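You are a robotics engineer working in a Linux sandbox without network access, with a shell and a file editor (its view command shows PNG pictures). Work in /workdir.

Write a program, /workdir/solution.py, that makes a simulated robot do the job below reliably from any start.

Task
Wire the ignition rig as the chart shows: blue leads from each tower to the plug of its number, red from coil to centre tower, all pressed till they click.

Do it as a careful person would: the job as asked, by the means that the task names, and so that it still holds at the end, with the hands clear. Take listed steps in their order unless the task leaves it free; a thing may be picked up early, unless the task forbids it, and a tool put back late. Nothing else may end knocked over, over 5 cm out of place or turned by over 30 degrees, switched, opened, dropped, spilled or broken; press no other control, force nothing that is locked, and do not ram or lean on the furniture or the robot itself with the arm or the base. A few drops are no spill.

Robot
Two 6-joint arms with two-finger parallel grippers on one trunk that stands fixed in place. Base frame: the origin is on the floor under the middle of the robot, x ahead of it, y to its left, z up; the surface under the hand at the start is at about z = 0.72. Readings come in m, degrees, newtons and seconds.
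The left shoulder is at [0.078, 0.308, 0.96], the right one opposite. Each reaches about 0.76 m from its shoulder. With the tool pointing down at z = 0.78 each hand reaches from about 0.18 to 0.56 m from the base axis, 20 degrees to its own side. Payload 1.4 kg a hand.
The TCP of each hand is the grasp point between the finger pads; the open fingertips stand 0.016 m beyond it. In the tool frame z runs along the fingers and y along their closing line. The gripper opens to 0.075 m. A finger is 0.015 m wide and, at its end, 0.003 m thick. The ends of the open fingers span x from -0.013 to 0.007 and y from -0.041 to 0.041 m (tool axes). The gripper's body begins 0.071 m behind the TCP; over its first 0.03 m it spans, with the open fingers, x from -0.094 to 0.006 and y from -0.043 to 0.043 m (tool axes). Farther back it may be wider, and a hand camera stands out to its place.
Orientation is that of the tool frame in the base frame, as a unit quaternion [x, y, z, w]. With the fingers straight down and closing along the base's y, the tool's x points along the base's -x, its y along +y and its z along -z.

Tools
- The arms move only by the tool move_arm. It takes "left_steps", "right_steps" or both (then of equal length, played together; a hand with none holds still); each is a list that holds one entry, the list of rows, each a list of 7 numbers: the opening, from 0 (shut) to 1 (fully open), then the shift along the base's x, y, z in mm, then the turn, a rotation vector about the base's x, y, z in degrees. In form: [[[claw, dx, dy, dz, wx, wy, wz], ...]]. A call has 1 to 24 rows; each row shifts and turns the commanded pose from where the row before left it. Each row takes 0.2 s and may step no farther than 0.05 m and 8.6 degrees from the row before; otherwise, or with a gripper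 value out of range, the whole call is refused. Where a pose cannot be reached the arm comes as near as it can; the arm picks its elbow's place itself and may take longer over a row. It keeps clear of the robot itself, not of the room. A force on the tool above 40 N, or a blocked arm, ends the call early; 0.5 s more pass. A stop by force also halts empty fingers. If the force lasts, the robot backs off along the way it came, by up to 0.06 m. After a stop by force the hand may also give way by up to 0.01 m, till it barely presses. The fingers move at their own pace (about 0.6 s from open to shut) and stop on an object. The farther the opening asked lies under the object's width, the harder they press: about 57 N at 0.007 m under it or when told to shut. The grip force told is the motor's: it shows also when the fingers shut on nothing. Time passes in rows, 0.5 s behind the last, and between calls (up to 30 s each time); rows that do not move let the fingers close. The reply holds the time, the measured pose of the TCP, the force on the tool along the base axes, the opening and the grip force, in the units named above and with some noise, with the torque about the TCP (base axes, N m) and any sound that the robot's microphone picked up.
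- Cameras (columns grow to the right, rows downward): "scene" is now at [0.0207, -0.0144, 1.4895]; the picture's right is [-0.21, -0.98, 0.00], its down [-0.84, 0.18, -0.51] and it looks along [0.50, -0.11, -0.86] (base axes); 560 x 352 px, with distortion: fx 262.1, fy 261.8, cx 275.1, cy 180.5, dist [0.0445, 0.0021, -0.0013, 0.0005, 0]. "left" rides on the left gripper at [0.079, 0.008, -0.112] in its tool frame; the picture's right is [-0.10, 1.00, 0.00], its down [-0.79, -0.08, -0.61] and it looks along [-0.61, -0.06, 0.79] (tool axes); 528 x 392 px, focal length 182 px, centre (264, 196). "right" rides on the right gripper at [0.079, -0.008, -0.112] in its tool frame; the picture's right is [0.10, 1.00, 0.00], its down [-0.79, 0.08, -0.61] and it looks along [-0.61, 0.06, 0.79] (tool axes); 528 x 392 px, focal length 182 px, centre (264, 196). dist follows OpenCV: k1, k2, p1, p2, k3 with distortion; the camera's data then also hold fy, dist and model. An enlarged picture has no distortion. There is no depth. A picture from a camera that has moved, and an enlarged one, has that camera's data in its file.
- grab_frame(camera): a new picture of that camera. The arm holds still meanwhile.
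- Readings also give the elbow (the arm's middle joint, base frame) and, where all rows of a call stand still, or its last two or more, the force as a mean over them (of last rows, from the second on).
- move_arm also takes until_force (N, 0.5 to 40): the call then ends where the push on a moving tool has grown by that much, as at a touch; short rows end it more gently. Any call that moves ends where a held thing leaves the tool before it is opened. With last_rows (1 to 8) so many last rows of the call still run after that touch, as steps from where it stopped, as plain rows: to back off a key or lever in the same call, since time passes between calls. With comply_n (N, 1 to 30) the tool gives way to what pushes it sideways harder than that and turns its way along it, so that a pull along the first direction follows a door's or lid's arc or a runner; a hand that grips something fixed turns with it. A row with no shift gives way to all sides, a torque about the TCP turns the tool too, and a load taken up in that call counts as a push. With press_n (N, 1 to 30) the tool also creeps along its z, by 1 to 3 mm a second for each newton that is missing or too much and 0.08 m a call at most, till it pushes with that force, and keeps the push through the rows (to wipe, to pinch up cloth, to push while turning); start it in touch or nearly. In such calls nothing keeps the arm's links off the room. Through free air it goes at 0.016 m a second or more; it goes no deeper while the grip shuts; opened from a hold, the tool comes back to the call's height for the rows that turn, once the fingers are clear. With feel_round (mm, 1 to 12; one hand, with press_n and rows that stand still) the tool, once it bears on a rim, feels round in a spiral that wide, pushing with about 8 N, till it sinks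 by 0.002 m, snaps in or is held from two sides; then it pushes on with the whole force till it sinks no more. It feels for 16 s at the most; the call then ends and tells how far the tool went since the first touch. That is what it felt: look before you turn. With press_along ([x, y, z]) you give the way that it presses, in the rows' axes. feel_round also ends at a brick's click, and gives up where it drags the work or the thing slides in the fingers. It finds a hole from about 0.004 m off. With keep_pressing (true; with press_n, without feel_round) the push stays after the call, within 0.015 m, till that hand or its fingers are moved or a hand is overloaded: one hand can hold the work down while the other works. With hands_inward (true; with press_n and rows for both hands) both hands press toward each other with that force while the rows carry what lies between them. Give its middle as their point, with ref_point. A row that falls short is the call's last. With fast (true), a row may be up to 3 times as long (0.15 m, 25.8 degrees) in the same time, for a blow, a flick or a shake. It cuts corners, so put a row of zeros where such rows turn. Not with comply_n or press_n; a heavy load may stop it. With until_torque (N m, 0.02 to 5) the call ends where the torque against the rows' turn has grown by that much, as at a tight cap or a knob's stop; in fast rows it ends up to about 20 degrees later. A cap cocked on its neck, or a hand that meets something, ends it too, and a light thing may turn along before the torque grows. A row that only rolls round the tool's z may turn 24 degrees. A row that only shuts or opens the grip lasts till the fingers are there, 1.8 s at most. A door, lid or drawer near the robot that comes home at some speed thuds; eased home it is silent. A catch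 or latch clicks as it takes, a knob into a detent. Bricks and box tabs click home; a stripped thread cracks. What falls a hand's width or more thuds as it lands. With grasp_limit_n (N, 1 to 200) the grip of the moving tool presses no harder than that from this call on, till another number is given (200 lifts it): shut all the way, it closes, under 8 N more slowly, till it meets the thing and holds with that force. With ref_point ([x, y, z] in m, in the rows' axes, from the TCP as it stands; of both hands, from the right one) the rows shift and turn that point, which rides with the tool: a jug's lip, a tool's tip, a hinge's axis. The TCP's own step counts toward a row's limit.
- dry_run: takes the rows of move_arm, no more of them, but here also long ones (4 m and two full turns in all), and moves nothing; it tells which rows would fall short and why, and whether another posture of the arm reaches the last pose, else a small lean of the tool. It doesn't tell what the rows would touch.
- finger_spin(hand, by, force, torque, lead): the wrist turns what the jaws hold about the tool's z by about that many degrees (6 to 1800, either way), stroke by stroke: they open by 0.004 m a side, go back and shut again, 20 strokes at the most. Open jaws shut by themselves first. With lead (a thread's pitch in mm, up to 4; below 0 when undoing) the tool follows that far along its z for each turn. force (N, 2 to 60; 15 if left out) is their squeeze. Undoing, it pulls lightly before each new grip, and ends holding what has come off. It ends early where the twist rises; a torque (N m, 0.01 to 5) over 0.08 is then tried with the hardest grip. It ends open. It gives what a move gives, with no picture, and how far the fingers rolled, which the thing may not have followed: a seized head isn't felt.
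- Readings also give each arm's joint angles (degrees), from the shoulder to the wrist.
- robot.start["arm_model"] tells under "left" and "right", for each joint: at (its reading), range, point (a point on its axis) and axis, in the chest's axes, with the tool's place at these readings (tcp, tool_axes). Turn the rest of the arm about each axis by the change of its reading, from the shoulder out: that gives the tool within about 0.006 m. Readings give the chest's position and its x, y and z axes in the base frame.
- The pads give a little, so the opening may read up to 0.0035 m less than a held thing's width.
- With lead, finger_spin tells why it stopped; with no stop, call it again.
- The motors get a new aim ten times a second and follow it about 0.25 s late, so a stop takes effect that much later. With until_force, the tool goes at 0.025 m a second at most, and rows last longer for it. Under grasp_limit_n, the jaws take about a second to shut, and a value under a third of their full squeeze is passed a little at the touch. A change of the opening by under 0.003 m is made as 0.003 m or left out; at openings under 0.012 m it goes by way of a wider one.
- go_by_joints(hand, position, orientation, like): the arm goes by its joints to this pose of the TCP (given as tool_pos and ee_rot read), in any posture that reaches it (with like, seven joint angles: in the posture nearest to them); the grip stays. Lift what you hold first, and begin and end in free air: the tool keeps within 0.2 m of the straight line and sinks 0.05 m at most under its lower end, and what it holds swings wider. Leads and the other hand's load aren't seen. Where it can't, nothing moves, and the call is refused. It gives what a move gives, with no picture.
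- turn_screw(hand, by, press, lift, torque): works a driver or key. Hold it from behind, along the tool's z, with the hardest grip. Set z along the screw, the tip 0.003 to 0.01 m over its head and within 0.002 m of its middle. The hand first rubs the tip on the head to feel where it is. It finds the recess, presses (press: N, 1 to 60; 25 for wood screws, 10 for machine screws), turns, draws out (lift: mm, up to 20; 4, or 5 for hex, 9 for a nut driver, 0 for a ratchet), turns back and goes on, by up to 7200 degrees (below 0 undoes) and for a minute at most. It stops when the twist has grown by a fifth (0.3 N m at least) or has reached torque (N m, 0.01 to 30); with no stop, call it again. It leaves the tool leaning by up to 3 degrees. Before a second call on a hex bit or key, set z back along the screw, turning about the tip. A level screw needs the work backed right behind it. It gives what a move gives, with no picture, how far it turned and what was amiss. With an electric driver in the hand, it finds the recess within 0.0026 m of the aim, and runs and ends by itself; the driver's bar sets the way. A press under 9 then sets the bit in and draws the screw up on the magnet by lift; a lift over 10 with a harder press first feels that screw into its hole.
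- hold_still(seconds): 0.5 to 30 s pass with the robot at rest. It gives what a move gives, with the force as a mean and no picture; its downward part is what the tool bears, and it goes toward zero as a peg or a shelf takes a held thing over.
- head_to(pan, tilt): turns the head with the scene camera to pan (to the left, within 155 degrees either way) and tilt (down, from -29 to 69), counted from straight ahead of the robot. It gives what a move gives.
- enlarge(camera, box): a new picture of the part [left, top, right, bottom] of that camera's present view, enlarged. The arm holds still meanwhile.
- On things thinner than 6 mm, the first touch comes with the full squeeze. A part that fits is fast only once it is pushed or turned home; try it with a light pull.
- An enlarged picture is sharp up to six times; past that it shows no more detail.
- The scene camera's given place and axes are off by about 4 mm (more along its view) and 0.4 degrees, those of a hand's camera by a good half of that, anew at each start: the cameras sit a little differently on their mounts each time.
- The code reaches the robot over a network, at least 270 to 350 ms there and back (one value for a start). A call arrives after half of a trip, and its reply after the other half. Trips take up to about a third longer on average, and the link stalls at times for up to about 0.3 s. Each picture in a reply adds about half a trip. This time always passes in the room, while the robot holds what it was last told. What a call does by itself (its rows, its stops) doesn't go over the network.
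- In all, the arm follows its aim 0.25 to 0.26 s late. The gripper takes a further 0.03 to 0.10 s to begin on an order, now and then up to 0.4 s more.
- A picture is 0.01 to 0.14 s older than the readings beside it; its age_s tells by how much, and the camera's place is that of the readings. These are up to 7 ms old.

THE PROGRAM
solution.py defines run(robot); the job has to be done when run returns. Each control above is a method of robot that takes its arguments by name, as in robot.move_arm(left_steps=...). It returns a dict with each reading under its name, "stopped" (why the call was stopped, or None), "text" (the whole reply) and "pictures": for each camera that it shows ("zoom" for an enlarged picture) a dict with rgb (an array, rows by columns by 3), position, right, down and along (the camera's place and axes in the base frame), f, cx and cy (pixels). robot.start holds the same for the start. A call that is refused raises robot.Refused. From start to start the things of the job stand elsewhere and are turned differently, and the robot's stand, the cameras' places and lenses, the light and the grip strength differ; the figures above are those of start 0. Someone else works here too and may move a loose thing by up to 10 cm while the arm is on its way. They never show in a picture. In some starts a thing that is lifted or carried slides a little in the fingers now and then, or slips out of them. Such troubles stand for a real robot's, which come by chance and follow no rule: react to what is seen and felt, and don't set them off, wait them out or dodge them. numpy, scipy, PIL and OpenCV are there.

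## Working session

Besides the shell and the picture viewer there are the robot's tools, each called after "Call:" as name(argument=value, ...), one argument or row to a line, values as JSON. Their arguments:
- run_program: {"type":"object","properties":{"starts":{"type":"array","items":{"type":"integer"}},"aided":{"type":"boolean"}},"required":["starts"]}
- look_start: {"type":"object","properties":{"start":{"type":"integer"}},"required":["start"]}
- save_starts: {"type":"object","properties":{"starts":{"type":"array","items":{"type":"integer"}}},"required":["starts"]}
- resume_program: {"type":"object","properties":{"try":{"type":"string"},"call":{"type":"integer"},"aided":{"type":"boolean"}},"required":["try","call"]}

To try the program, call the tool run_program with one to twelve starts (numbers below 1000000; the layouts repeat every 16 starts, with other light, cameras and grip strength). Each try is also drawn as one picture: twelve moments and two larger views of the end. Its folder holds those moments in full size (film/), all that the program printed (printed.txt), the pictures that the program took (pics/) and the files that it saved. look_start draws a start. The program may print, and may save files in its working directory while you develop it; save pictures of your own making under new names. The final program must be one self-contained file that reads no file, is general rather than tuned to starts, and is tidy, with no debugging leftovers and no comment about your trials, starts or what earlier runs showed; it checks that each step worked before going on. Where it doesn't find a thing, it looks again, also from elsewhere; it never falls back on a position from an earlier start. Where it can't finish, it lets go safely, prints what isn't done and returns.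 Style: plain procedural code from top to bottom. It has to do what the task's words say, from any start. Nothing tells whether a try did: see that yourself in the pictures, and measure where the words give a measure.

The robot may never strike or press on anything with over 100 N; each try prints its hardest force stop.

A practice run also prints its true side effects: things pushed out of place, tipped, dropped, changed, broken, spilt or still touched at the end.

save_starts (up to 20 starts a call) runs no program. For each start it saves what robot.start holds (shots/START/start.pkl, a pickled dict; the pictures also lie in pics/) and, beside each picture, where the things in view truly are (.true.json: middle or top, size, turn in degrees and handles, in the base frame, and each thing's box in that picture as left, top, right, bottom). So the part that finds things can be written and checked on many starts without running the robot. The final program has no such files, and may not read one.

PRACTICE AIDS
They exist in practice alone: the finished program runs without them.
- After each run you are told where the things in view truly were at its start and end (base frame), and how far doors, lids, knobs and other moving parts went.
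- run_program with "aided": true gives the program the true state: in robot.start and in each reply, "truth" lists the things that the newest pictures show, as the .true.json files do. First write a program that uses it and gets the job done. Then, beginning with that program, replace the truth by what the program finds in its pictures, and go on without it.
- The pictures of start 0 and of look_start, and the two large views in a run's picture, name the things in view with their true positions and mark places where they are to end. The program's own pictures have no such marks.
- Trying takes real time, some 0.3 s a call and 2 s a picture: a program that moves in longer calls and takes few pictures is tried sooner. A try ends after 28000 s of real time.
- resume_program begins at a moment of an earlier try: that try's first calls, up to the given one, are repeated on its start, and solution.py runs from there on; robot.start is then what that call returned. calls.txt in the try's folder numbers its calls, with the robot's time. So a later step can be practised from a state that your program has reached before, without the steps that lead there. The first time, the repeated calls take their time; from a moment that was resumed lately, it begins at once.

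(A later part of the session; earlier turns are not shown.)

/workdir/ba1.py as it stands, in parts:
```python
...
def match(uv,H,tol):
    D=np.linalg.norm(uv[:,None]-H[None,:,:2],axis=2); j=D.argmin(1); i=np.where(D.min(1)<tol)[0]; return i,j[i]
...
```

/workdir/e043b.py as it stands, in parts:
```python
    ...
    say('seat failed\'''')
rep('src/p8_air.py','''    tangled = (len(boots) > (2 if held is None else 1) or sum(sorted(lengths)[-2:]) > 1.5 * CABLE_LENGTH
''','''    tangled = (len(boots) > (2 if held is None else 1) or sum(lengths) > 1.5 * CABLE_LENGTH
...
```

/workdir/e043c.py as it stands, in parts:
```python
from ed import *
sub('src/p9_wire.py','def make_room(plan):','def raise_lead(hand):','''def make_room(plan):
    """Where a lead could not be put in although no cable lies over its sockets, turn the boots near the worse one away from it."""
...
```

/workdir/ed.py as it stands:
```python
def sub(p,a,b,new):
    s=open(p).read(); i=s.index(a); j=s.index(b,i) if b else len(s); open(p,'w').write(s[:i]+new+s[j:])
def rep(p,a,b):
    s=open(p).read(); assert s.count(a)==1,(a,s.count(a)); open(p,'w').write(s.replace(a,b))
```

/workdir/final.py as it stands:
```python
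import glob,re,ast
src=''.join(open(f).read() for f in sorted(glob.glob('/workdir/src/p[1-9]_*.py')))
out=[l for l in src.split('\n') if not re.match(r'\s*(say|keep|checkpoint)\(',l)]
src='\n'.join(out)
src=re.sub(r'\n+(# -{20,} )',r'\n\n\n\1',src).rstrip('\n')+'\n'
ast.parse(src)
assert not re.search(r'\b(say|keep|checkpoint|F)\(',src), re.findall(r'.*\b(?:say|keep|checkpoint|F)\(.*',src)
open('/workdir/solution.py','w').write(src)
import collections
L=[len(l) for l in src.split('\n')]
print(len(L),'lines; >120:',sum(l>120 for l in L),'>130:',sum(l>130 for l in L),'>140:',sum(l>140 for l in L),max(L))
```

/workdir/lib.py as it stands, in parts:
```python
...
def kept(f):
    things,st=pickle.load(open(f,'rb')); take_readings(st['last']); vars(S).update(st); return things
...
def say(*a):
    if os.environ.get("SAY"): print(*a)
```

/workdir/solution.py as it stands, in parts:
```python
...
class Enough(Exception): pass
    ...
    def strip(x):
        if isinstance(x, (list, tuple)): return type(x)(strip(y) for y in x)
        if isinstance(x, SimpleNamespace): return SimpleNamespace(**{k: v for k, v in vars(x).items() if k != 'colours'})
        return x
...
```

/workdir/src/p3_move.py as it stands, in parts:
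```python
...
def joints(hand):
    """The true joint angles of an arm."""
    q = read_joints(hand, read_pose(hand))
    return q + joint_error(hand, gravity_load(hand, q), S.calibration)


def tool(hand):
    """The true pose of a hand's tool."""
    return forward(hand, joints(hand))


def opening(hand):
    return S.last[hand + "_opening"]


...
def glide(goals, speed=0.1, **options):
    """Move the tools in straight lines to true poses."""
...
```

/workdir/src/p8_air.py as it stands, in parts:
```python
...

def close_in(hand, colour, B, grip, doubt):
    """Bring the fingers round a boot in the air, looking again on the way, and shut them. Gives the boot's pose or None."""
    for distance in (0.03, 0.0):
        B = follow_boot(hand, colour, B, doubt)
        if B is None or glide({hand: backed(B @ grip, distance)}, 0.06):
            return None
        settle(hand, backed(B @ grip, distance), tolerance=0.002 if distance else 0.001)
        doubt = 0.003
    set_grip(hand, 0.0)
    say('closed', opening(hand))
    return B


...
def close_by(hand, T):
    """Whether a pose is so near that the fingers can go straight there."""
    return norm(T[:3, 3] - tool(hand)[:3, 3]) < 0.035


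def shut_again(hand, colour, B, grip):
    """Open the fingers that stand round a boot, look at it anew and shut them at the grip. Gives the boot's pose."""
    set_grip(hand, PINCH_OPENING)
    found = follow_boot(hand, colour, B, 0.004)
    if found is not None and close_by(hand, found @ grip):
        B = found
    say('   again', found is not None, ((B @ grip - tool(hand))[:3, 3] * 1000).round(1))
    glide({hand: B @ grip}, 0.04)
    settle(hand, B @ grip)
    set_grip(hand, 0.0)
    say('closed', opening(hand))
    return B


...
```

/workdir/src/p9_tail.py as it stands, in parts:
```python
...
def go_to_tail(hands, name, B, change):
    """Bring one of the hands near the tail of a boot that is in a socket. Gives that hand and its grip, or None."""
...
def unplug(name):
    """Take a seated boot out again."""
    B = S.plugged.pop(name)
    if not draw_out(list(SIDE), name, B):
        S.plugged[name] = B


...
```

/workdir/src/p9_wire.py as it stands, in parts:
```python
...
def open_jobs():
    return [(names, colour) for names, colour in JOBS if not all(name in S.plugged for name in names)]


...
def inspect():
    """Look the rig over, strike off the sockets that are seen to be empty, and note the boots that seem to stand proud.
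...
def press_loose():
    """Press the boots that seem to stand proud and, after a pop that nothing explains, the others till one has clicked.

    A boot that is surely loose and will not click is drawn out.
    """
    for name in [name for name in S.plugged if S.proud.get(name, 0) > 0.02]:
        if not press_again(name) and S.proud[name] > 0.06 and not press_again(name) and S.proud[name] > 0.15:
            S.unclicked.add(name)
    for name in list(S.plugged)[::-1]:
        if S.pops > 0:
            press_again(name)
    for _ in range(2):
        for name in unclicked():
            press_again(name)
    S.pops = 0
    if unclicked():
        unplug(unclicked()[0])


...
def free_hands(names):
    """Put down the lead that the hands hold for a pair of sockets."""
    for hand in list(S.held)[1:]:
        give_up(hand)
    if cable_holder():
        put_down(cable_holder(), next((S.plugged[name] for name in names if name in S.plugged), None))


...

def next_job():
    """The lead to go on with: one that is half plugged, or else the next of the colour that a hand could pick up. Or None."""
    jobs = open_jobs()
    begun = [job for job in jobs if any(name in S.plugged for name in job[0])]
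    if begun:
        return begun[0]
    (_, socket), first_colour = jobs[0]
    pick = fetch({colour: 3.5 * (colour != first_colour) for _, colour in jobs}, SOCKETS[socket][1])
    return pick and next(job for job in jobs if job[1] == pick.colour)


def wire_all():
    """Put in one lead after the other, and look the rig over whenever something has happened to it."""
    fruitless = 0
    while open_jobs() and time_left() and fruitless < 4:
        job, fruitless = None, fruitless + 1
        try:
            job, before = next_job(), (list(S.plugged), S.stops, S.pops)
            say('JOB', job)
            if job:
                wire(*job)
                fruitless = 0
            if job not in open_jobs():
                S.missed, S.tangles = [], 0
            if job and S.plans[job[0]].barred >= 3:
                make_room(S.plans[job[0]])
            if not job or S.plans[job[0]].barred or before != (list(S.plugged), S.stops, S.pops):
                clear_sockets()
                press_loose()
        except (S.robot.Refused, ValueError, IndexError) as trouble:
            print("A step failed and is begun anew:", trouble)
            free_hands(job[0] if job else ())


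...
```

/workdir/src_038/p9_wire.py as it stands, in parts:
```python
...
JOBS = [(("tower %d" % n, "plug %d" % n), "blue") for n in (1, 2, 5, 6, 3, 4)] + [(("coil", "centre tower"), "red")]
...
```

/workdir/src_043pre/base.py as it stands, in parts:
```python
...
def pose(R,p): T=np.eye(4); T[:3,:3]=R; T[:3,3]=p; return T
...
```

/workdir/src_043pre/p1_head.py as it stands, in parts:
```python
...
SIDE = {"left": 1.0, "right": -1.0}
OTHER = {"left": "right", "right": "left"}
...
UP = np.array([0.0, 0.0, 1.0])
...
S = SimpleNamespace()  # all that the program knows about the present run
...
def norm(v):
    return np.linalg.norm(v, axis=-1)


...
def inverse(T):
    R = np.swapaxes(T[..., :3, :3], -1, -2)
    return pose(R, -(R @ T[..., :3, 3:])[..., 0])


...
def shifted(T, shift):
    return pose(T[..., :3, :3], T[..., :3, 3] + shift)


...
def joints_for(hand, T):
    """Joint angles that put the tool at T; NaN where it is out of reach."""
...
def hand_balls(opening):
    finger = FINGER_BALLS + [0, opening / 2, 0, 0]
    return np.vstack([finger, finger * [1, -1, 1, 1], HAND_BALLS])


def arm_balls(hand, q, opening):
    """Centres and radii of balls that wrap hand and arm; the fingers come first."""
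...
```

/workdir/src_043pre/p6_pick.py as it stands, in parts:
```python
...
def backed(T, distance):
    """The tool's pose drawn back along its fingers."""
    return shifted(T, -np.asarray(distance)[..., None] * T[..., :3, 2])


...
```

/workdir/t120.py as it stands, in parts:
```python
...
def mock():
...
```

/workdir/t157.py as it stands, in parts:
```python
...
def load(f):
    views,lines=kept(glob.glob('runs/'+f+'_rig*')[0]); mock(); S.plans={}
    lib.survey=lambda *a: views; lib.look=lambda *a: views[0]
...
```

View /workdir/v/a.png

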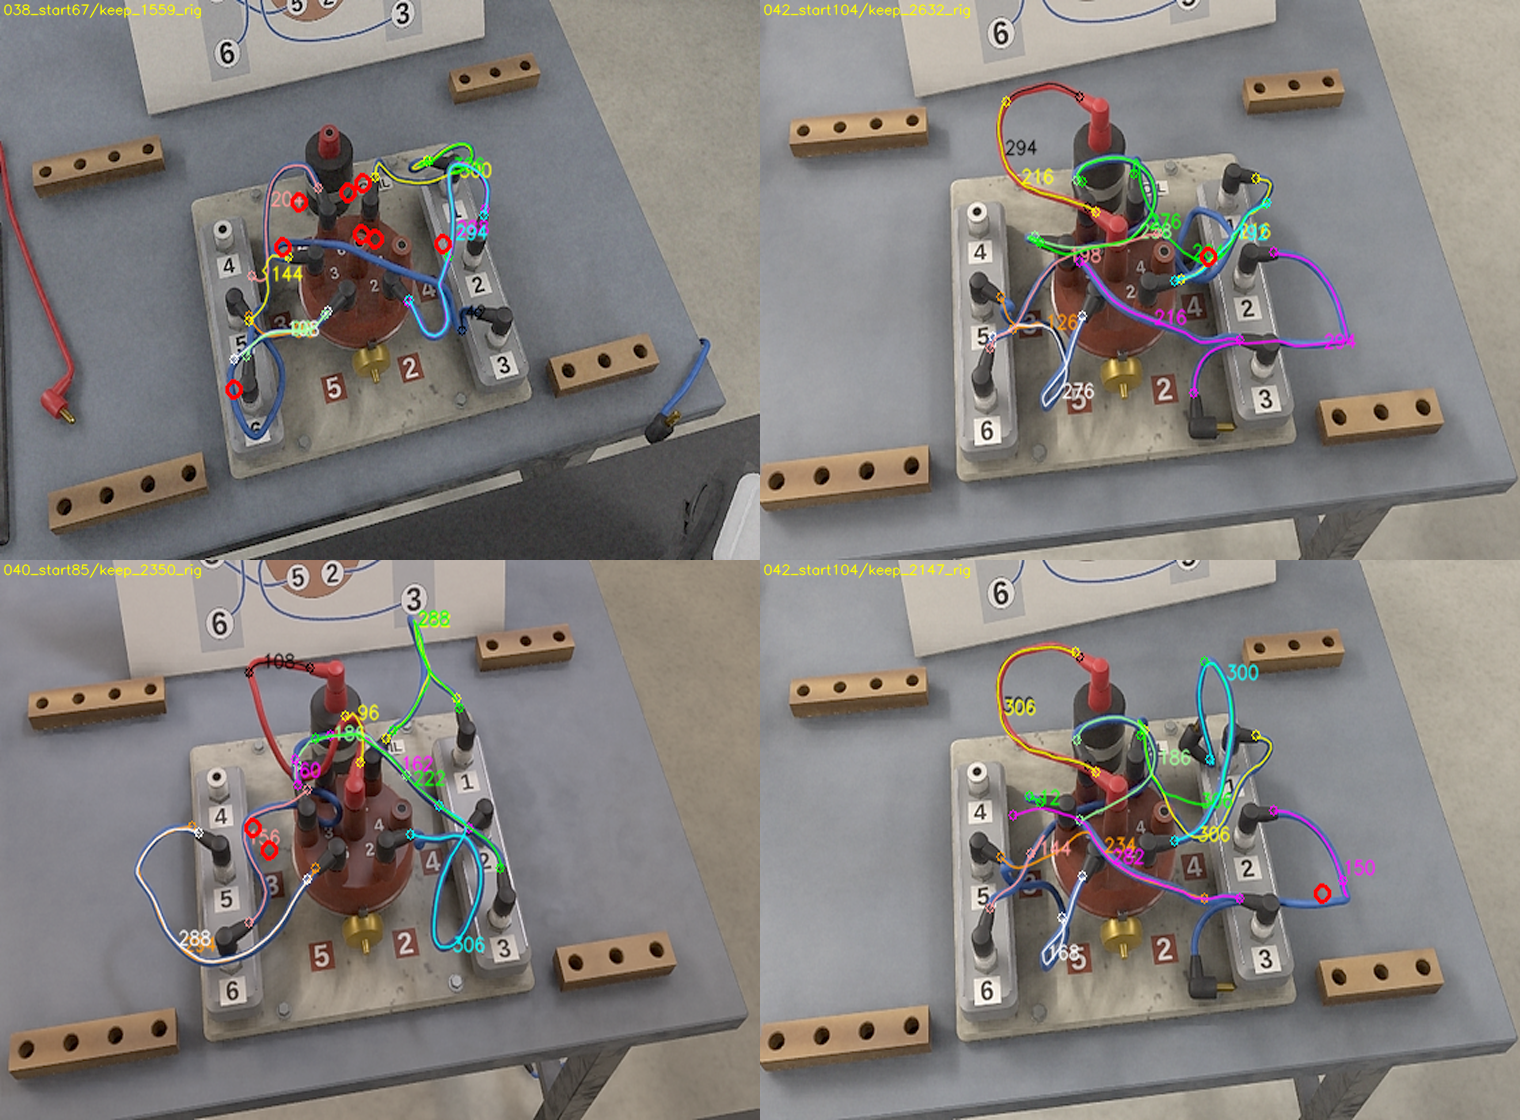

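```bash
cd /workdir; cp -r src src_043mid; cat > e_043b.py <<'E'
from ed import *
W='src/p9_wire.py'
rep(W,'''    for name in list(S.plugged)[::-1]:
        if S.pops > 0:''','''    for name in sorted(S.plugged, key=lambda name: -S.proud.get(name, 0)):
        if S.pops > 0:''')
rep(W,'''def next_job():''','''def take_out_nearest():
    """Where the hands keep failing to get a lead, pull an end of the plugged lead that lies nearest, so that it is put in anew."""
    count, lines = len(S.plugged), inspect()[1]
    apart = {name: np.median(cKDTree(line).query(S.missed)[0]) for name, line in lines.items()}
    name, S.missed = min(apart, key=apart.get, default=None), []
    say('TAKE OUT', name, apart)
    if len(S.plugged) == count and apart.get(name, 1) < 0.06:
        unplug(name)
        free_hands(next(names for names, _ in JOBS if name in names))


def next_job():''')
rep(W,'''                fruitless = 0
            if job not in open_jobs():''','''                fruitless = 0
            elif len(S.missed) >= 3:
                take_out_nearest()
            if job not in open_jobs():''')
A='src/p8_air.py'
rep(A,'''def close_in(hand, colour, B, grip, doubt):''','''def links_clear(hand, T):
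    """Whether the links of an arm keep off the other arm where its tool has a pose."""
    centres, radii = arm_balls(hand, joints_for(hand, T), 0.0)
    others, other_radii = arm_balls(OTHER[hand], joints(OTHER[hand]), opening(OTHER[hand]))
    links = slice(len(hand_balls(0.0)), None)
    return (norm(centres[links, None] - others) - radii[links, None] - other_radii).min() > 0.016


def close_in(hand, colour, B, grip, doubt):''')
rep(A,'''        if B is None or glide({hand: backed(B @ grip, distance)}, 0.06):''','''        if B is None or not links_clear(hand, B @ grip) or glide({hand: backed(B @ grip, distance)}, 0.06):''')
rep(A,'''    if found is not None and close_by(hand, found @ grip):''','''    if found is not None and close_by(hand, found @ grip) and links_clear(hand, found @ grip):''')
E
python3 e_043b.py; grep -n "close_in\|shut_again\|shut_on_tail" src/p*.py | cut -c1-200; cat src/p9_swing.py | head -120
cat > t163.py <<'E'
from lib import *
import re
f=sorted(glob.glob('runs/042_start104/keep_1[78]*'))
print([x[18:] for x in f])
for x in f:
    kept(x); print(x[18:],len(S.missed))
rows=pickle.load(open('t159.pkl','rb')); rows.sort(key=lambda r:r[0]); print(len(rows)); print([(round(r[0],3),r[3]) for r in rows[:16]])
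E
python3 t163.py
```

```text
src/p8_air.py:321:def close_in(hand, colour, B, grip, doubt):
src/p8_air.py:344:def shut_again(hand, colour, B, grip):
src/p8_air.py:358:def shut_on_tail(hand, colour, B, grip):
src/p8_air.py:361:        B = shut_again(hand, colour, B, grip)
src/p8_air.py:444:        B = close_in(hand, plan.colour, tool(holder) @ B, GRIPS[take.index], 0.008)
src/p8_air.py:446:            B = shut_on_tail(hand, plan.colour, B, shifted_grip(hand, GRIPS[take.index]))
src/p9_swing.py:82:    B = close_in(hand, colour, B, pinch, 0.004)
src/p9_swing.py:87:            B = shut_again(hand, colour, B, pinch)
src/p9_swing.py:104:    B = shut_on_tail(hand, colour, B, grip)
src/p9_swing.py:107:        B = close_in(hand, colour, tool(helper) @ inverse(pinch), grip, 0.005)


# ---------------------------------------------------------------- changing an awkward grip
# The free hand pinches the boot's pin and turns the boot about its tail between the other hand's opened fingers.

PINCHES = np.array([pose(turn(2, around) @ turn(1, -np.pi / 2 - along) @ turn(2, flip), [0, 0, 0.0235]) @ pose(np.eye(3), [0.002, 0, -0.01])
                    for around in np.radians(np.arange(-75, 76, 25)) for along in np.radians([10, 22, 35, 55]) for flip in (0, np.pi)])


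def turning_grip(hand, new, fraction):
    """The grip some way from the present one to a new one, a little deeper and farther from the barrel."""
    old = S.held[hand][:3, :3].T
    R = rotation(np.asarray(fraction)[..., None] * rotvec(new[..., :3, :3] @ old.T)) @ old
    return pose(R, GRIP_POINT - [0.0035, 0, 0]) @ pose(np.eye(3), 0.007 * UP) @ inverse(PAD)


def posture_costs(hand, T):
    """Joint angles for the tool's poses, and what it costs that they are near their ends."""
    q = joints_for(hand, T)
    room = np.minimum(joint_room(hand, q), np.nan_to_num(q[..., 2]) - 0.35)
    return np.nan_to_num(q), 30 * np.maximum(0.25 - room, 0) ** 2 + 99 * (room < 0.07)


def meeting_costs(hand, T, pinching, cable):
    """How near the arms come to their end stops, each other, the bench and a cable, and how they hide the boot between them."""
    poses, q, cost, gaps = {hand: T, OTHER[hand]: pinching}, {}, 0, []
    for arm in SIDE:
        q[arm], awkward = posture_costs(arm, poses[arm])
        body = body_balls(arm, q[arm])
        gaps += [room_gaps(arm, q[arm], PINCH_OPENING).min(1) - 0.01, strand_gap(arm, q[arm], PINCH_OPENING), sight_gap(*cable, *body)]
        sight = sight_gap((poses[OTHER[arm]] @ mount(OTHER[arm]))[:, :3, 3], T[:, :3, 3], *body)
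        cost = cost + awkward + 100 * np.clip(0.015 - sight, 0, 0.02)
    gap = np.min(gaps + [arms_gap("left", q["left"], PINCH_OPENING, q["right"], PINCH_OPENING, 0.009)], 0)
    return cost + 200 * np.maximum(0.018 - gap, 0) + 99 * (gap < 0.006)


def turning_places(hand, anchor):
    """Random poses of a hand that leave the cable of its boot nearly straight, the two ends of that cable, and the costs."""
    count = 20000
    if anchor is None:
        near, cost = holding_places(hand, count, 0.0, [0.05, 0.07, 0.02])
        far, cost = near - 0.2 * UP, cost + 10 * off_table(near) + 12 * np.maximum(1.22 - near[:, 2], 0)
    else:
        far, span = np.tile(carry(anchor, TAIL_END - [0.03, 0, 0]), (count, 1)), S.random.uniform(0.14, 0.195, (count, 1))
        near = far + span * unit(UP + S.random.normal(0, 0.6, (count, 3)))
        cost = 20 * (0.195 - span[:, 0]) + 30 * np.maximum(0.93 - near[:, 2], 0)
    axis = unit(unit(near - far) + S.random.normal(0, 0.7, (count, 3)))
    B = frame(np.cross(axis, S.random.normal(size=(count, 3))), axis, near) @ pose(np.eye(3), [0.03, 0, 0] - TAIL_END)
    T = B @ inverse(S.held[hand])
    q, awkward = posture_costs(hand, T)
    cost = cost + awkward + 1.5 * (1 - dot(axis, unit(near - far))) + 0.2 * norm(q - joints(hand))
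    index = np.argsort(cost + S.random.uniform(0, 1.5, count))[:1500]
    return T[index], np.array([near[index], far[index]]), cost[index]


def choose_turn(hand, anchor, grip_cost):
    """The cheapest way to change a grip: its cost, where the hand holds the boot, the pinch and the new grip."""
    helper, pinches = OTHER[hand], S.held[hand] @ PINCHES
    T, cable, cost = turning_places(hand, anchor)
    cost = cost[:, None] + 0.5 * posture_costs(helper, backed(T[:, None] @ pinches, STAND_OFF))[1] + 2 * np.maximum(0.5 + PINCHES[:, 2, 2], 0)
    t, p = cheapest(cost + posture_costs(helper, T[:, None] @ pinches)[1], 3000, 4.0)
    cost, start = cost[t, p], meeting_costs(hand, T[t], T[t] @ pinches[p], cable[:, t])
    k, = cheapest(cost + start, 400, 2.0)
    T, cable, p, cost = T[t[k]], cable[:, t[k]], p[k], cost[k]
    start = np.maximum(start[k], meeting_costs(hand, T, backed(T @ pinches[p], STAND_OFF), cable))
    grip_cost = grip_cost + 0.3 * norm(rotvec(GRIPS[:, :3, :3] @ S.held[hand][:3, :3]))
    awkward = posture_costs(helper, T[:, None] @ inverse(GRIPS) @ PINCHES[p, None])[1]
    k, g = cheapest((cost + start)[:, None] + grip_cost + awkward, 1200, 4.0)
    on_the_way = [meeting_costs(hand, T[k], T[k] @ inverse(turning_grip(hand, GRIPS[g], fraction)) @ PINCHES[p[k]], cable[:, k])
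                  for fraction in (0.25, 0.5, 0.75, 1.0)]
    cost = cost[k] + grip_cost[g] + np.max([start[k]] + on_the_way, 0)
    i = cost.argmin()
    return SimpleNamespace(cost=cost[i], pose=T[k[i]], pinch=PINCHES[p[k[i]]], index=g[i], cable=cable[:, k[i]])


def holds_pin(hand):
    return 0.003 < opening(hand) < 0.008


def pinch_pin(hand, colour, B, pinch):
    """Pinch the pin of a held boot, again where the fingertips meet the barrel or slide off. Gives the boot's pose, or None."""
    B = close_in(hand, colour, B, pinch, 0.004)
    for _ in range(2):
        if B is not None and not (holds_pin(hand) and opening(hand) > 0.0056):
            back, along_pin = (0.002, 0.002) if opening(hand) > 0.006 else (-0.0025, -0.001)
            pinch = shifted(backed(pinch, back), along_pin * UP)
            B = shut_again(hand, colour, B, pinch)
    return B if holds_pin(hand) else None


def turn_boot(hand, colour, B, new):
    """Open a hand, turn the boot by its pinched pin and shut the hand on its tail again. Gives whether the hand has it."""
    helper = OTHER[hand]
    pinch, grips = inverse(B) @ tool(helper), turning_grip(hand, new, np.r_[0, eased(22)])
    path = reachable(helper, B @ inverse(S.held.pop(hand)) @ inverse(grips) @ pinch)
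    set_grip(hand, PINCH_OPENING)
    if len(path):
        play({helper: path})
    B = tool(helper) @ inverse(pinch)
    grip = GRIPS[norm(rotvec(inverse(B @ GRIPS)[:, :3, :3] @ tool(hand)[:3, :3])).argmin()]
    say('   turned', opening(helper), F(helper).round(), ((B @ grip - tool(hand))[:3, 3] * 1000).round())
    if not holds_pin(helper) or not close_by(hand, B @ grip):
        return False
    B = shut_on_tail(hand, colour, B, grip)
    if holds_pin(helper) and not holds_boot(hand):
        let_go(hand, TAKE_OPENING, 0.04)
        B = close_in(hand, colour, tool(helper) @ inverse(pinch), grip, 0.005)
    if B is not None and holds_boot(hand):
        S.held[hand] = inverse(tool(hand)) @ B
    return hand in S.held


def regrip(hand, plan, anchor):
    """Change a hand's grip on its boot with the help of the free hand; anchor is the lead's other boot if that is plugged."""
    helper, turning = OTHER[hand], choose_turn(hand, anchor, grip_costs(plan, hand, 2 * REGRIP_COST))
    say('regrip', hand, anchor is not None, 'cost %.1f' % turning.cost, np.degrees(rotvec(S.held[hand][:3, :3].T)).round(), np.degrees([LEANS[turning.index], TILTS[turning.index]]).round(), turning.pinch[:3, 2].round(1))
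    needs = hanging(hand) if anchor is None else carrying(plan)
    if turning.cost > 50 or not carry_to(hand, joints_for(hand, turning.pose), needs) or strained():
        return

['keep_1708_pick.pkl', 'keep_1710_patch.pkl', 'keep_1719_pick.pkl', 'keep_1721_patch.pkl', 'keep_1731_pick.pkl', 'keep_1733_patch.pkl', 'keep_1742_pick.pkl', 'keep_1745_patch.pkl', 'keep_1754_pick.pkl', 'keep_1767_patch.pkl', 'keep_1776_pick.pkl', 'keep_1789_patch.pkl', 'keep_1798_pick.pkl', 'keep_1801_patch.pkl', 'keep_1810_pick.pkl', 'keep_1821_rig.pkl', 'keep_1823_patch.pkl', 'keep_1832_pick.pkl', 'keep_1834_patch.pkl', 'keep_1843_pick.pkl', 'keep_1845_patch.pkl', 'keep_1854_pick.pkl', 'keep_1857_patch.pkl', 'keep_1866_pick.pkl', 'keep_1868_patch.pkl', 'keep_1877_pick.pkl', 'keep_1879_patch.pkl', 'keep_1889_pick.pkl', 'keep_1891_patch.pkl']
keep_1708_pick.pkl 2
keep_1710_patch.pkl 2
keep_1719_pick.pkl 2
keep_1721_patch.pkl 2
keep_1731_pick.pkl 2
keep_1733_patch.pkl 2
keep_1742_pick.pkl 2
keep_1745_patch.pkl 2
keep_1754_pick.pkl 2
keep_1767_patch.pkl 3
keep_1776_pick.pkl 3
keep_1789_patch.pkl 4
keep_1798_pick.pkl 4
keep_1801_patch.pkl 4
keep_1810_pick.pkl 4
keep_1821_rig.pkl 0
keep_1823_patch.pkl 0
keep_1832_pick.pkl 0
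keep_1834_patch.pkl 0
keep_1843_pick.pkl 0
keep_1845_patch.pkl 0
keep_1854_pick.pkl 0
keep_1857_patch.pkl 0
keep_1866_pick.pkl 0
keep_1868_patch.pkl 0
keep_1877_pick.pkl 0
keep_1879_patch.pkl 0
keep_1889_pick.pkl 0
keep_1891_patch.pkl 0
1310
[(np.float64(-0.009), '042_start107/keep_1253'), (np.float64(0.008), '040_start92/keep_0666'), (np.float64(0.008), '042_start100/keep_1760'), (np.float64(0.01), '042_start105/keep_0381'), (np.float64(0.011), '042_start97/keep_0380'), (np.float64(0.013), '040_start94/keep_0618'), (np.float64(0.015), '042_start107/keep_1146'), (np.float64(0.015), '042_start96/keep_0815'), (np.float64(0.017), '042_start105/keep_0374'), (np.float64(0.017), '042_start98/keep_1598'), (np.float64(0.019), '040_start85/keep_0651'), (np.float64(0.019), '042_start96/keep_0759'), (np.float64(0.019), '042_start96/keep_0747'), (np.float64(0.02), '040_start93/keep_1335'), (np.float64(0.022), '040_start91/keep_1006'), (np.float64(0.024), '040_start86/keep_1189')]
```

```bash
cd /workdir; cat > t164.py <<'E'
from t120 import *
os.environ['SAY']='1'
_say=lib.say
lib.say=lambda *a: None if str(a[0]).startswith('   way') else _say(*a)
kept('runs/042_start104/keep_1810_pick.pkl'); missed=list(S.missed)
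views,lines=kept('runs/042_start104/keep_1821_rig.pkl'); mock(); S.plans={}; S.missed=missed
lib.survey=lambda *a: views; lib.look=lambda *a: views[0]
def unplug(name):
    B=S.plugged.pop(name); print('UNPLUG',name)
    hand,grip=go_to_tail(list(SIDE),name,B,0.0); glide({hand:shifted(B@grip,0.04*UP)}); S.held[hand]=inverse(grip)
lib.unplug=unplug; lib.clings=lambda hand: False
t=time.time(); take_out_nearest(); print(time.time()-t,S.held,S.missed,next_job())
os.environ['SAY']=''
for f in ['runs/042_start96/keep_0813_hand.pkl','runs/042_start96/keep_0804_hand.pkl','runs/040_start86/keep_0092_hand.pkl']:
    kept(f); print(f,[links_clear(h,tool(h)) for h in SIDE], links_clear('left',shifted(tool('left'),UP*3)))
E
python3 t164.py 2>&1 | cut -c1-330
```

```text
   proud {'tower 3': np.float64(0.05)}
inspect [270, 306, 300, 306, 144, 162, 150, 288, 294, 306, 264, 282] [] {'t1': -20, 'p1': -105, 'p2': -70, 't2': -84, 't5': 145, 'p5': -125, 'p6': -20, 't6': 14, 'cr': 40, 'cl': 50, 't3': 70, 'p3': 70}
TAKE OUT tower 2 {'tower 1': np.float64(0.036964697749681516), 'plug 1': np.float64(0.03680987596620053), 'plug 2': np.float64(0.05277777436156142), 'tower 2': np.float64(0.03603846636165978), 'plug 5': np.float64(0.16366332998409655), 'tower 5': np.float64(0.1479939161625159), 'plug 6': np.float64(0.16204485226158716), 'tower 6
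UNPLUG tower 2
come away left
6.265244722366333 {} [] (('tower 2', 'plug 2'), 'blue')
runs/042_start96/keep_0813_hand.pkl [np.False_, np.True_] False
runs/042_start96/keep_0804_hand.pkl [np.True_, np.True_] False
runs/040_start86/keep_0092_hand.pkl [np.False_, np.True_] False
```

```bash
cd /workdir; cat > e_043c.py <<'E'
from ed import *
W='src/p9_wire.py'
sub(W,'def take_out_nearest():','def next_job():','''def take_out_nearest():
    """Where the hands keep failing to get a lead, pull an end of the nearest plugged one, to be put in anew."""
    count, lines = len(S.plugged), inspect()[1]
    cables = {names: np.vstack([lines[name] for name in names]) for names, _ in JOBS if set(names) <= set(lines)}
    apart = {names: np.median(cKDTree(cable).query(S.missed)[0]) for names, cable in cables.items()}
    names = min(apart, key=apart.get, default=None)
    say('TAKE OUT', names, {n[0]: int(1000 * a) for n, a in apart.items()})
    if len(S.plugged) == count and apart.get(names, 1) < 0.06:
        unplug(names[1])
        free_hands(names)


''')
E
python3 e_043c.py; grep -n "def take_out_nearest" -A18 src/p9_wire.py; python3 t164.py 2>&1 | cut -c1-230; python3 final.py; python3 chk.py; python3 -c "import black" ; python3 -c "import autopep8"; python3 -c "import yapf"
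```

```text
202:def take_out_nearest():
203-    """Where the hands keep failing to get a lead, pull an end of the nearest plugged one, to be put in anew."""
204-    count, lines = len(S.plugged), inspect()[1]
205-    cables = {names: np.vstack([lines[name] for name in names]) for names, _ in JOBS if set(names) <= set(lines)}
206-    apart = {names: np.median(cKDTree(cable).query(S.missed)[0]) for names, cable in cables.items()}
207-    names = min(apart, key=apart.get, default=None)
208-    say('TAKE OUT', names, {n[0]: int(1000 * a) for n, a in apart.items()})
209-    if len(S.plugged) == count and apart.get(names, 1) < 0.06:
210-        unplug(names[1])
211-        free_hands(names)
212-
213-
214-def next_job():
215-    """The lead to go on with: one that is half plugged, or else the next of the colour that a hand could pick up. Or None."""
216-    jobs = open_jobs()
217-    begun = [job for job in jobs if any(name in S.plugged for name in job[0])]
218-    if begun:
219-        return begun[0]
220-    (_, socket), first_colour = jobs[0]
   proud {'tower 3': np.float64(0.05)}
inspect [270, 306, 300, 306, 144, 162, 288, 150, 306, 294, 264, 282] [] {'t1': -20, 'p1': -105, 'p2': -70, 't2': -84, 't5': 145, 'p5': -125, 'p6': -20, 't6': 14, 'cr': 40, 'cl': 50, 't3': 70, 'p3': 70}
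TAKE OUT ('tower 2', 'plug 2') {'tower 1': 36, 'tower 2': 36, 'tower 5': 147, 'tower 6': 58, 'coil': 123, 'tower 3': 92}
UNPLUG plug 2
come away right
6.410543918609619 {} [array([ 0.4731, -0.1574,  0.7986]), array([ 0.4579, -0.1915,  0.8189]), array([ 0.3531, -0.1679,  0.7549]), array([ 0.42  , -0.1441,  0.8401])] (('tower 2', 'plug 2'), 'blue')
runs/042_start96/keep_0813_hand.pkl [np.False_, np.True_] False
runs/042_start96/keep_0804_hand.pkl [np.True_, np.True_] False
runs/040_start86/keep_0092_hand.pkl [np.False_, np.True_] False
3125 lines; >120: 125 >130: 54 >140: 11 148
unused globals ['_', 'run']
S unset set() S unread set()
duplicates []
Traceback (most recent call last):
  File "<string>", line 1, in <module>
    import black
ModuleNotFoundError: No module named 'black'
Traceback (most recent call last):
  File "<string>", line 1, in <module>
    import autopep8
ModuleNotFoundError: No module named 'autopep8'
Traceback (most recent call last):
  File "<string>", line 1, in <module>
    import yapf
ModuleNotFoundError: No module named 'yapf'
```

```bash
cd /workdir; sed -i 's/apart = {names: np.median(cKDTree(cable).query(S.missed)\[0\]) for/apart = {names: cKDTree(cable).query(S.missed)[0].mean() for/' src/p9_wire.py; python3 t164.py 2>&1 | grep TAKE
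cat > wrap.py <<'E'
import io,tokenize,ast,textwrap,re
W=120
PRI={'for':0,'if':1,'else':1.5,',':2,'or':3,'and':4,'|':5.5,'&':5.6,'+':6,'-':6,'*':8,'@':8,'/':8,'<':5,'>':5}
def candidates(src,row):
    """break options on a physical line"""
    toks=list(tokenize.generate_tokens(io.StringIO(src).readline))
    stack=[];out=[];prev=None;first=None
    for i,t in enumerate(toks):
        if t.type in (tokenize.NL,tokenize.INDENT,tokenize.DEDENT,tokenize.COMMENT): continue
        if t.type==tokenize.NEWLINE: prev=None; continue
        if t.start[0]>row: break
        if t.start[0]==row and prev is not None and prev.end[0]==row:
            binary=prev.type in (tokenize.NAME,tokenize.NUMBER,tokenize.STRING) and prev.string not in ('return','in','if','else','and','or','not','for') or prev.string in ')]}'
            if prev.string==',' and prev.type==tokenize.OP and t.string not in ')]}':
                out.append((len(stack),PRI[','],t.start[1],stack[-1] if stack else None))
            elif t.string in PRI and t.string!=',' and binary and t.type!=tokenize.STRING:
                out.append((len(stack),PRI[t.string],t.start[1],stack[-1] if stack else None))
        if t.type==tokenize.OP and t.string in '([{': stack.append(t.start)
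        if t.type==tokenize.OP and t.string in ')]}': stack.pop()
        prev=t
    return out
def wrap_line(lines,k):
    line=lines[k]; ind=len(line)-len(line.lstrip())
    s=line.strip()
    if s.startswith('"""') or '  # ' in line or re.match(r'[A-Z][a-z]+ [a-z]',s): return None
    # parse only this statement's function
    a=max(i for i in range(k+1) if re.match(r'[A-Za-z_]',lines[i])); b=next((i for i in range(k+1,len(lines)) if re.match(r'[A-Za-z_#]',lines[i])),len(lines))
    src='\n'.join(lines[a:b])+'\n'; row=k-a+1; tree=ast.parse(src)
    best=None
    stmt=next((n for n in ast.walk(tree) if isinstance(n,(ast.Assign,ast.AugAssign,ast.Return,ast.If,ast.While)) and n.lineno==row),None)
    for depth,pri,col,opener in candidates(src,row):
        if depth==0:
            if stmt is None: continue
            v=stmt.test if isinstance(stmt,(ast.If,ast.While)) else stmt.value
            if v is None or v.end_lineno!=row or not v.col_offset<col<v.end_col_offset: continue
            c0,c1=v.col_offset,v.end_col_offset
            pad=c0+1
            if isinstance(stmt,ast.If) and pad==ind+4: pad+=4
            new=[line[:c0]+'('+line[c0:col].rstrip(),' '*pad+line[col:c1]+')'+line[c1:]]
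        else:
            if opener[0]!=row and any(o is not None and o[0]==row and o[1]>=col for _,_,_,o in []): continue
            pad=opener[1]+1
            if s.startswith(('if ','elif ')) and pad==ind+4: pad+=4
            new=[line[:col].rstrip(),' '*pad+line[col:]]
            # a later continuation line that is aligned with a bracket of the moved part has to move too
            if k+1<len(lines) and sum(map(line[col:].count,'([{'))>0 and (lambda t:any(t))( [ (len(lines[k+1])-len(lines[k+1].lstrip()))>col ]): continue
        if max(map(len,new))>W: continue
        cost=3.2*depth+0.55*pri+0.012*abs(len(new[0])-len(new[1]))+0.01*pad+2*(len(new[1].strip())<10)
        if best is None or cost<best[0]: best=(cost,new)
    return best and best[1]
def wrap(src):
    lines=src.split('\n'); k=0
    while k<len(lines):
        if len(lines[k])>W:
            new=wrap_line(lines,k)
            if new: lines[k:k+1]=new
        k+=1
    out='\n'.join(lines)
    assert ast.dump(ast.parse(out))==ast.dump(ast.parse(src))
    return out
E
python3 - <<'E'
import re
s=open('/workdir/final.py').read()
s=s.replace("ast.parse(src)\n","ast.parse(src)\nfrom wrap import wrap\nopen('/workdir/unwrapped.py','w').write(src)\nsrc=wrap(src)\n",1)
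open('/workdir/final.py','w').write(s)
E
python3 final.py; awk 'length>120{print NR": "$0}' solution.py
```

```text
TAKE OUT ('tower 2', 'plug 2') {'tower 1': 40, 'tower 2': 37, 'tower 5': 144, 'tower 6': 71, 'coil': 123, 'tower 3': 89}
3216 lines; >120: 34 >130: 9 >140: 1 143
206:     """How far the true joint angles q are from an end stop, from turning over backward or from folding the camera onto the forearm."""
1112:     """Where a socket's hole is, with the range taken from its size, and how clearly it shows (at most 0.8) past the boots."""
1131:     """The shift across the line of sight that lays a boot's pin on its picture, and the share of its outline that is found."""
1352:     """Whether two finds are one boot: they share a place, the cable that leaves them, or their outline in some picture."""
1451:     """How likely another cable is to come along with a lead: it may lie across it, over its boots, or under its pins."""
1515:     off_place = np.abs(from_end - 0.04) if S.tangles % 3 == 2 else np.maximum(0.11 - from_end, 0)  # a hook that is lifted first sheds its load
1561:     """The places on the bench before which a scene picture shows other cable than the known one, and whether it may be plugged."""
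1591:     """Pick up the loose lead that is easiest to get; the longer the search, the worse a one will do. Gives the pick, or None."""
1628:     """How far the joints must be aimed beyond q for each newton that a point of the tool is to push along x, y and z."""
1656:     slant = np.arccos(unit(PIN_TIP - (grips @ mount(hand))[:, :3, 3])[:, 2:])  # seen from straight above, the boot hides its pin
1662:     """The seating costs, and how hard the fingers would come down on the tails of other boots and the stiff cable next to them."""
1695:     """For each pair of tail headings, how sharply the cable bends and how near it comes to free sockets and loose leads."""
1735:     """For each share and heading of the tail, the cost of a hand's part: with the grip that it has, and with a new one."""
1755:     """The cheapest way to go on: its cost, and for each hand the socket, the tail's heading and whether it must grip anew."""
1921:     """Look at the lead that hangs about a place. Gives its free boots, points all over it, and whether other leads hang on it."""
2099:     """Bring the fingers round a boot in the air, looking again on the way, and shut them. Gives the boot's pose or None."""
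2149:     """Bring the cable down in front of the hand that has its boot, so that it cannot fall across that hand, and let go of it."""
2244:     """Let go of a lead for good. Before the hand rests, it is held up over the table and turned till nothing clings to it."""
2271:     """Random ways to trail a lead out beside the rig, away from the table's edge: three postures, the place and the cost of each."""
2397:     """Push harder step by step, till the click or till the force read passes the limit, and ease off. Gives whether it came."""
2426:     """Poses (as read) that shift a point of the tool by shoulder and elbow alone, as the soft wrist sticks in small moves."""
2452:     """By how much a pin that was set down missed the hole (None if it went in behind the near rim), and the hole in this picture."""
2468:     """Steer the held pin over a socket and set it down, till it goes in. Gives the hole's place and the arm's aim, or None."""
2594:     """Bring one held boot over its socket; the other hand, if it holds one too, waits nearby. Gives the hand and whether it got there."""
2665:     """How near the arms come to their end stops, each other, the bench and a cable, and how they hide the boot between them."""
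2679:     """Random poses of a hand that leave the cable of its boot nearly straight, the two ends of that cable, and the costs."""
2725:     """Pinch the pin of a held boot, again where the fingertips meet the barrel or slide off. Gives the boot's pose, or None."""
2736:     """Open a hand, turn the boot by its pinched pin and shut the hand on its tail again. Gives whether the hand has it."""
2757:     """Change a hand's grip on its boot with the help of the free hand; anchor is the lead's other boot if that is plugged."""
2820:     """Grip a boot that is in a socket by its tail, which may have swung round. Gives the hand that holds it, or None."""
2872:     """Which boot to turn, and by what angle, so that its cable keeps a margin from the covered sockets. Gives None where none will do."""
3029:     """Where a lead could not be put in although no cable lies over its sockets, turn the boots near the worse one away from it."""
3114:     """Put in a lead that is held or half plugged, going on from whatever state a mishap leaves, until the hands are free."""
3152:     """The lead to go on with: one that is half plugged, or else the next of the colour that a hand could pick up. Or None."""
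```

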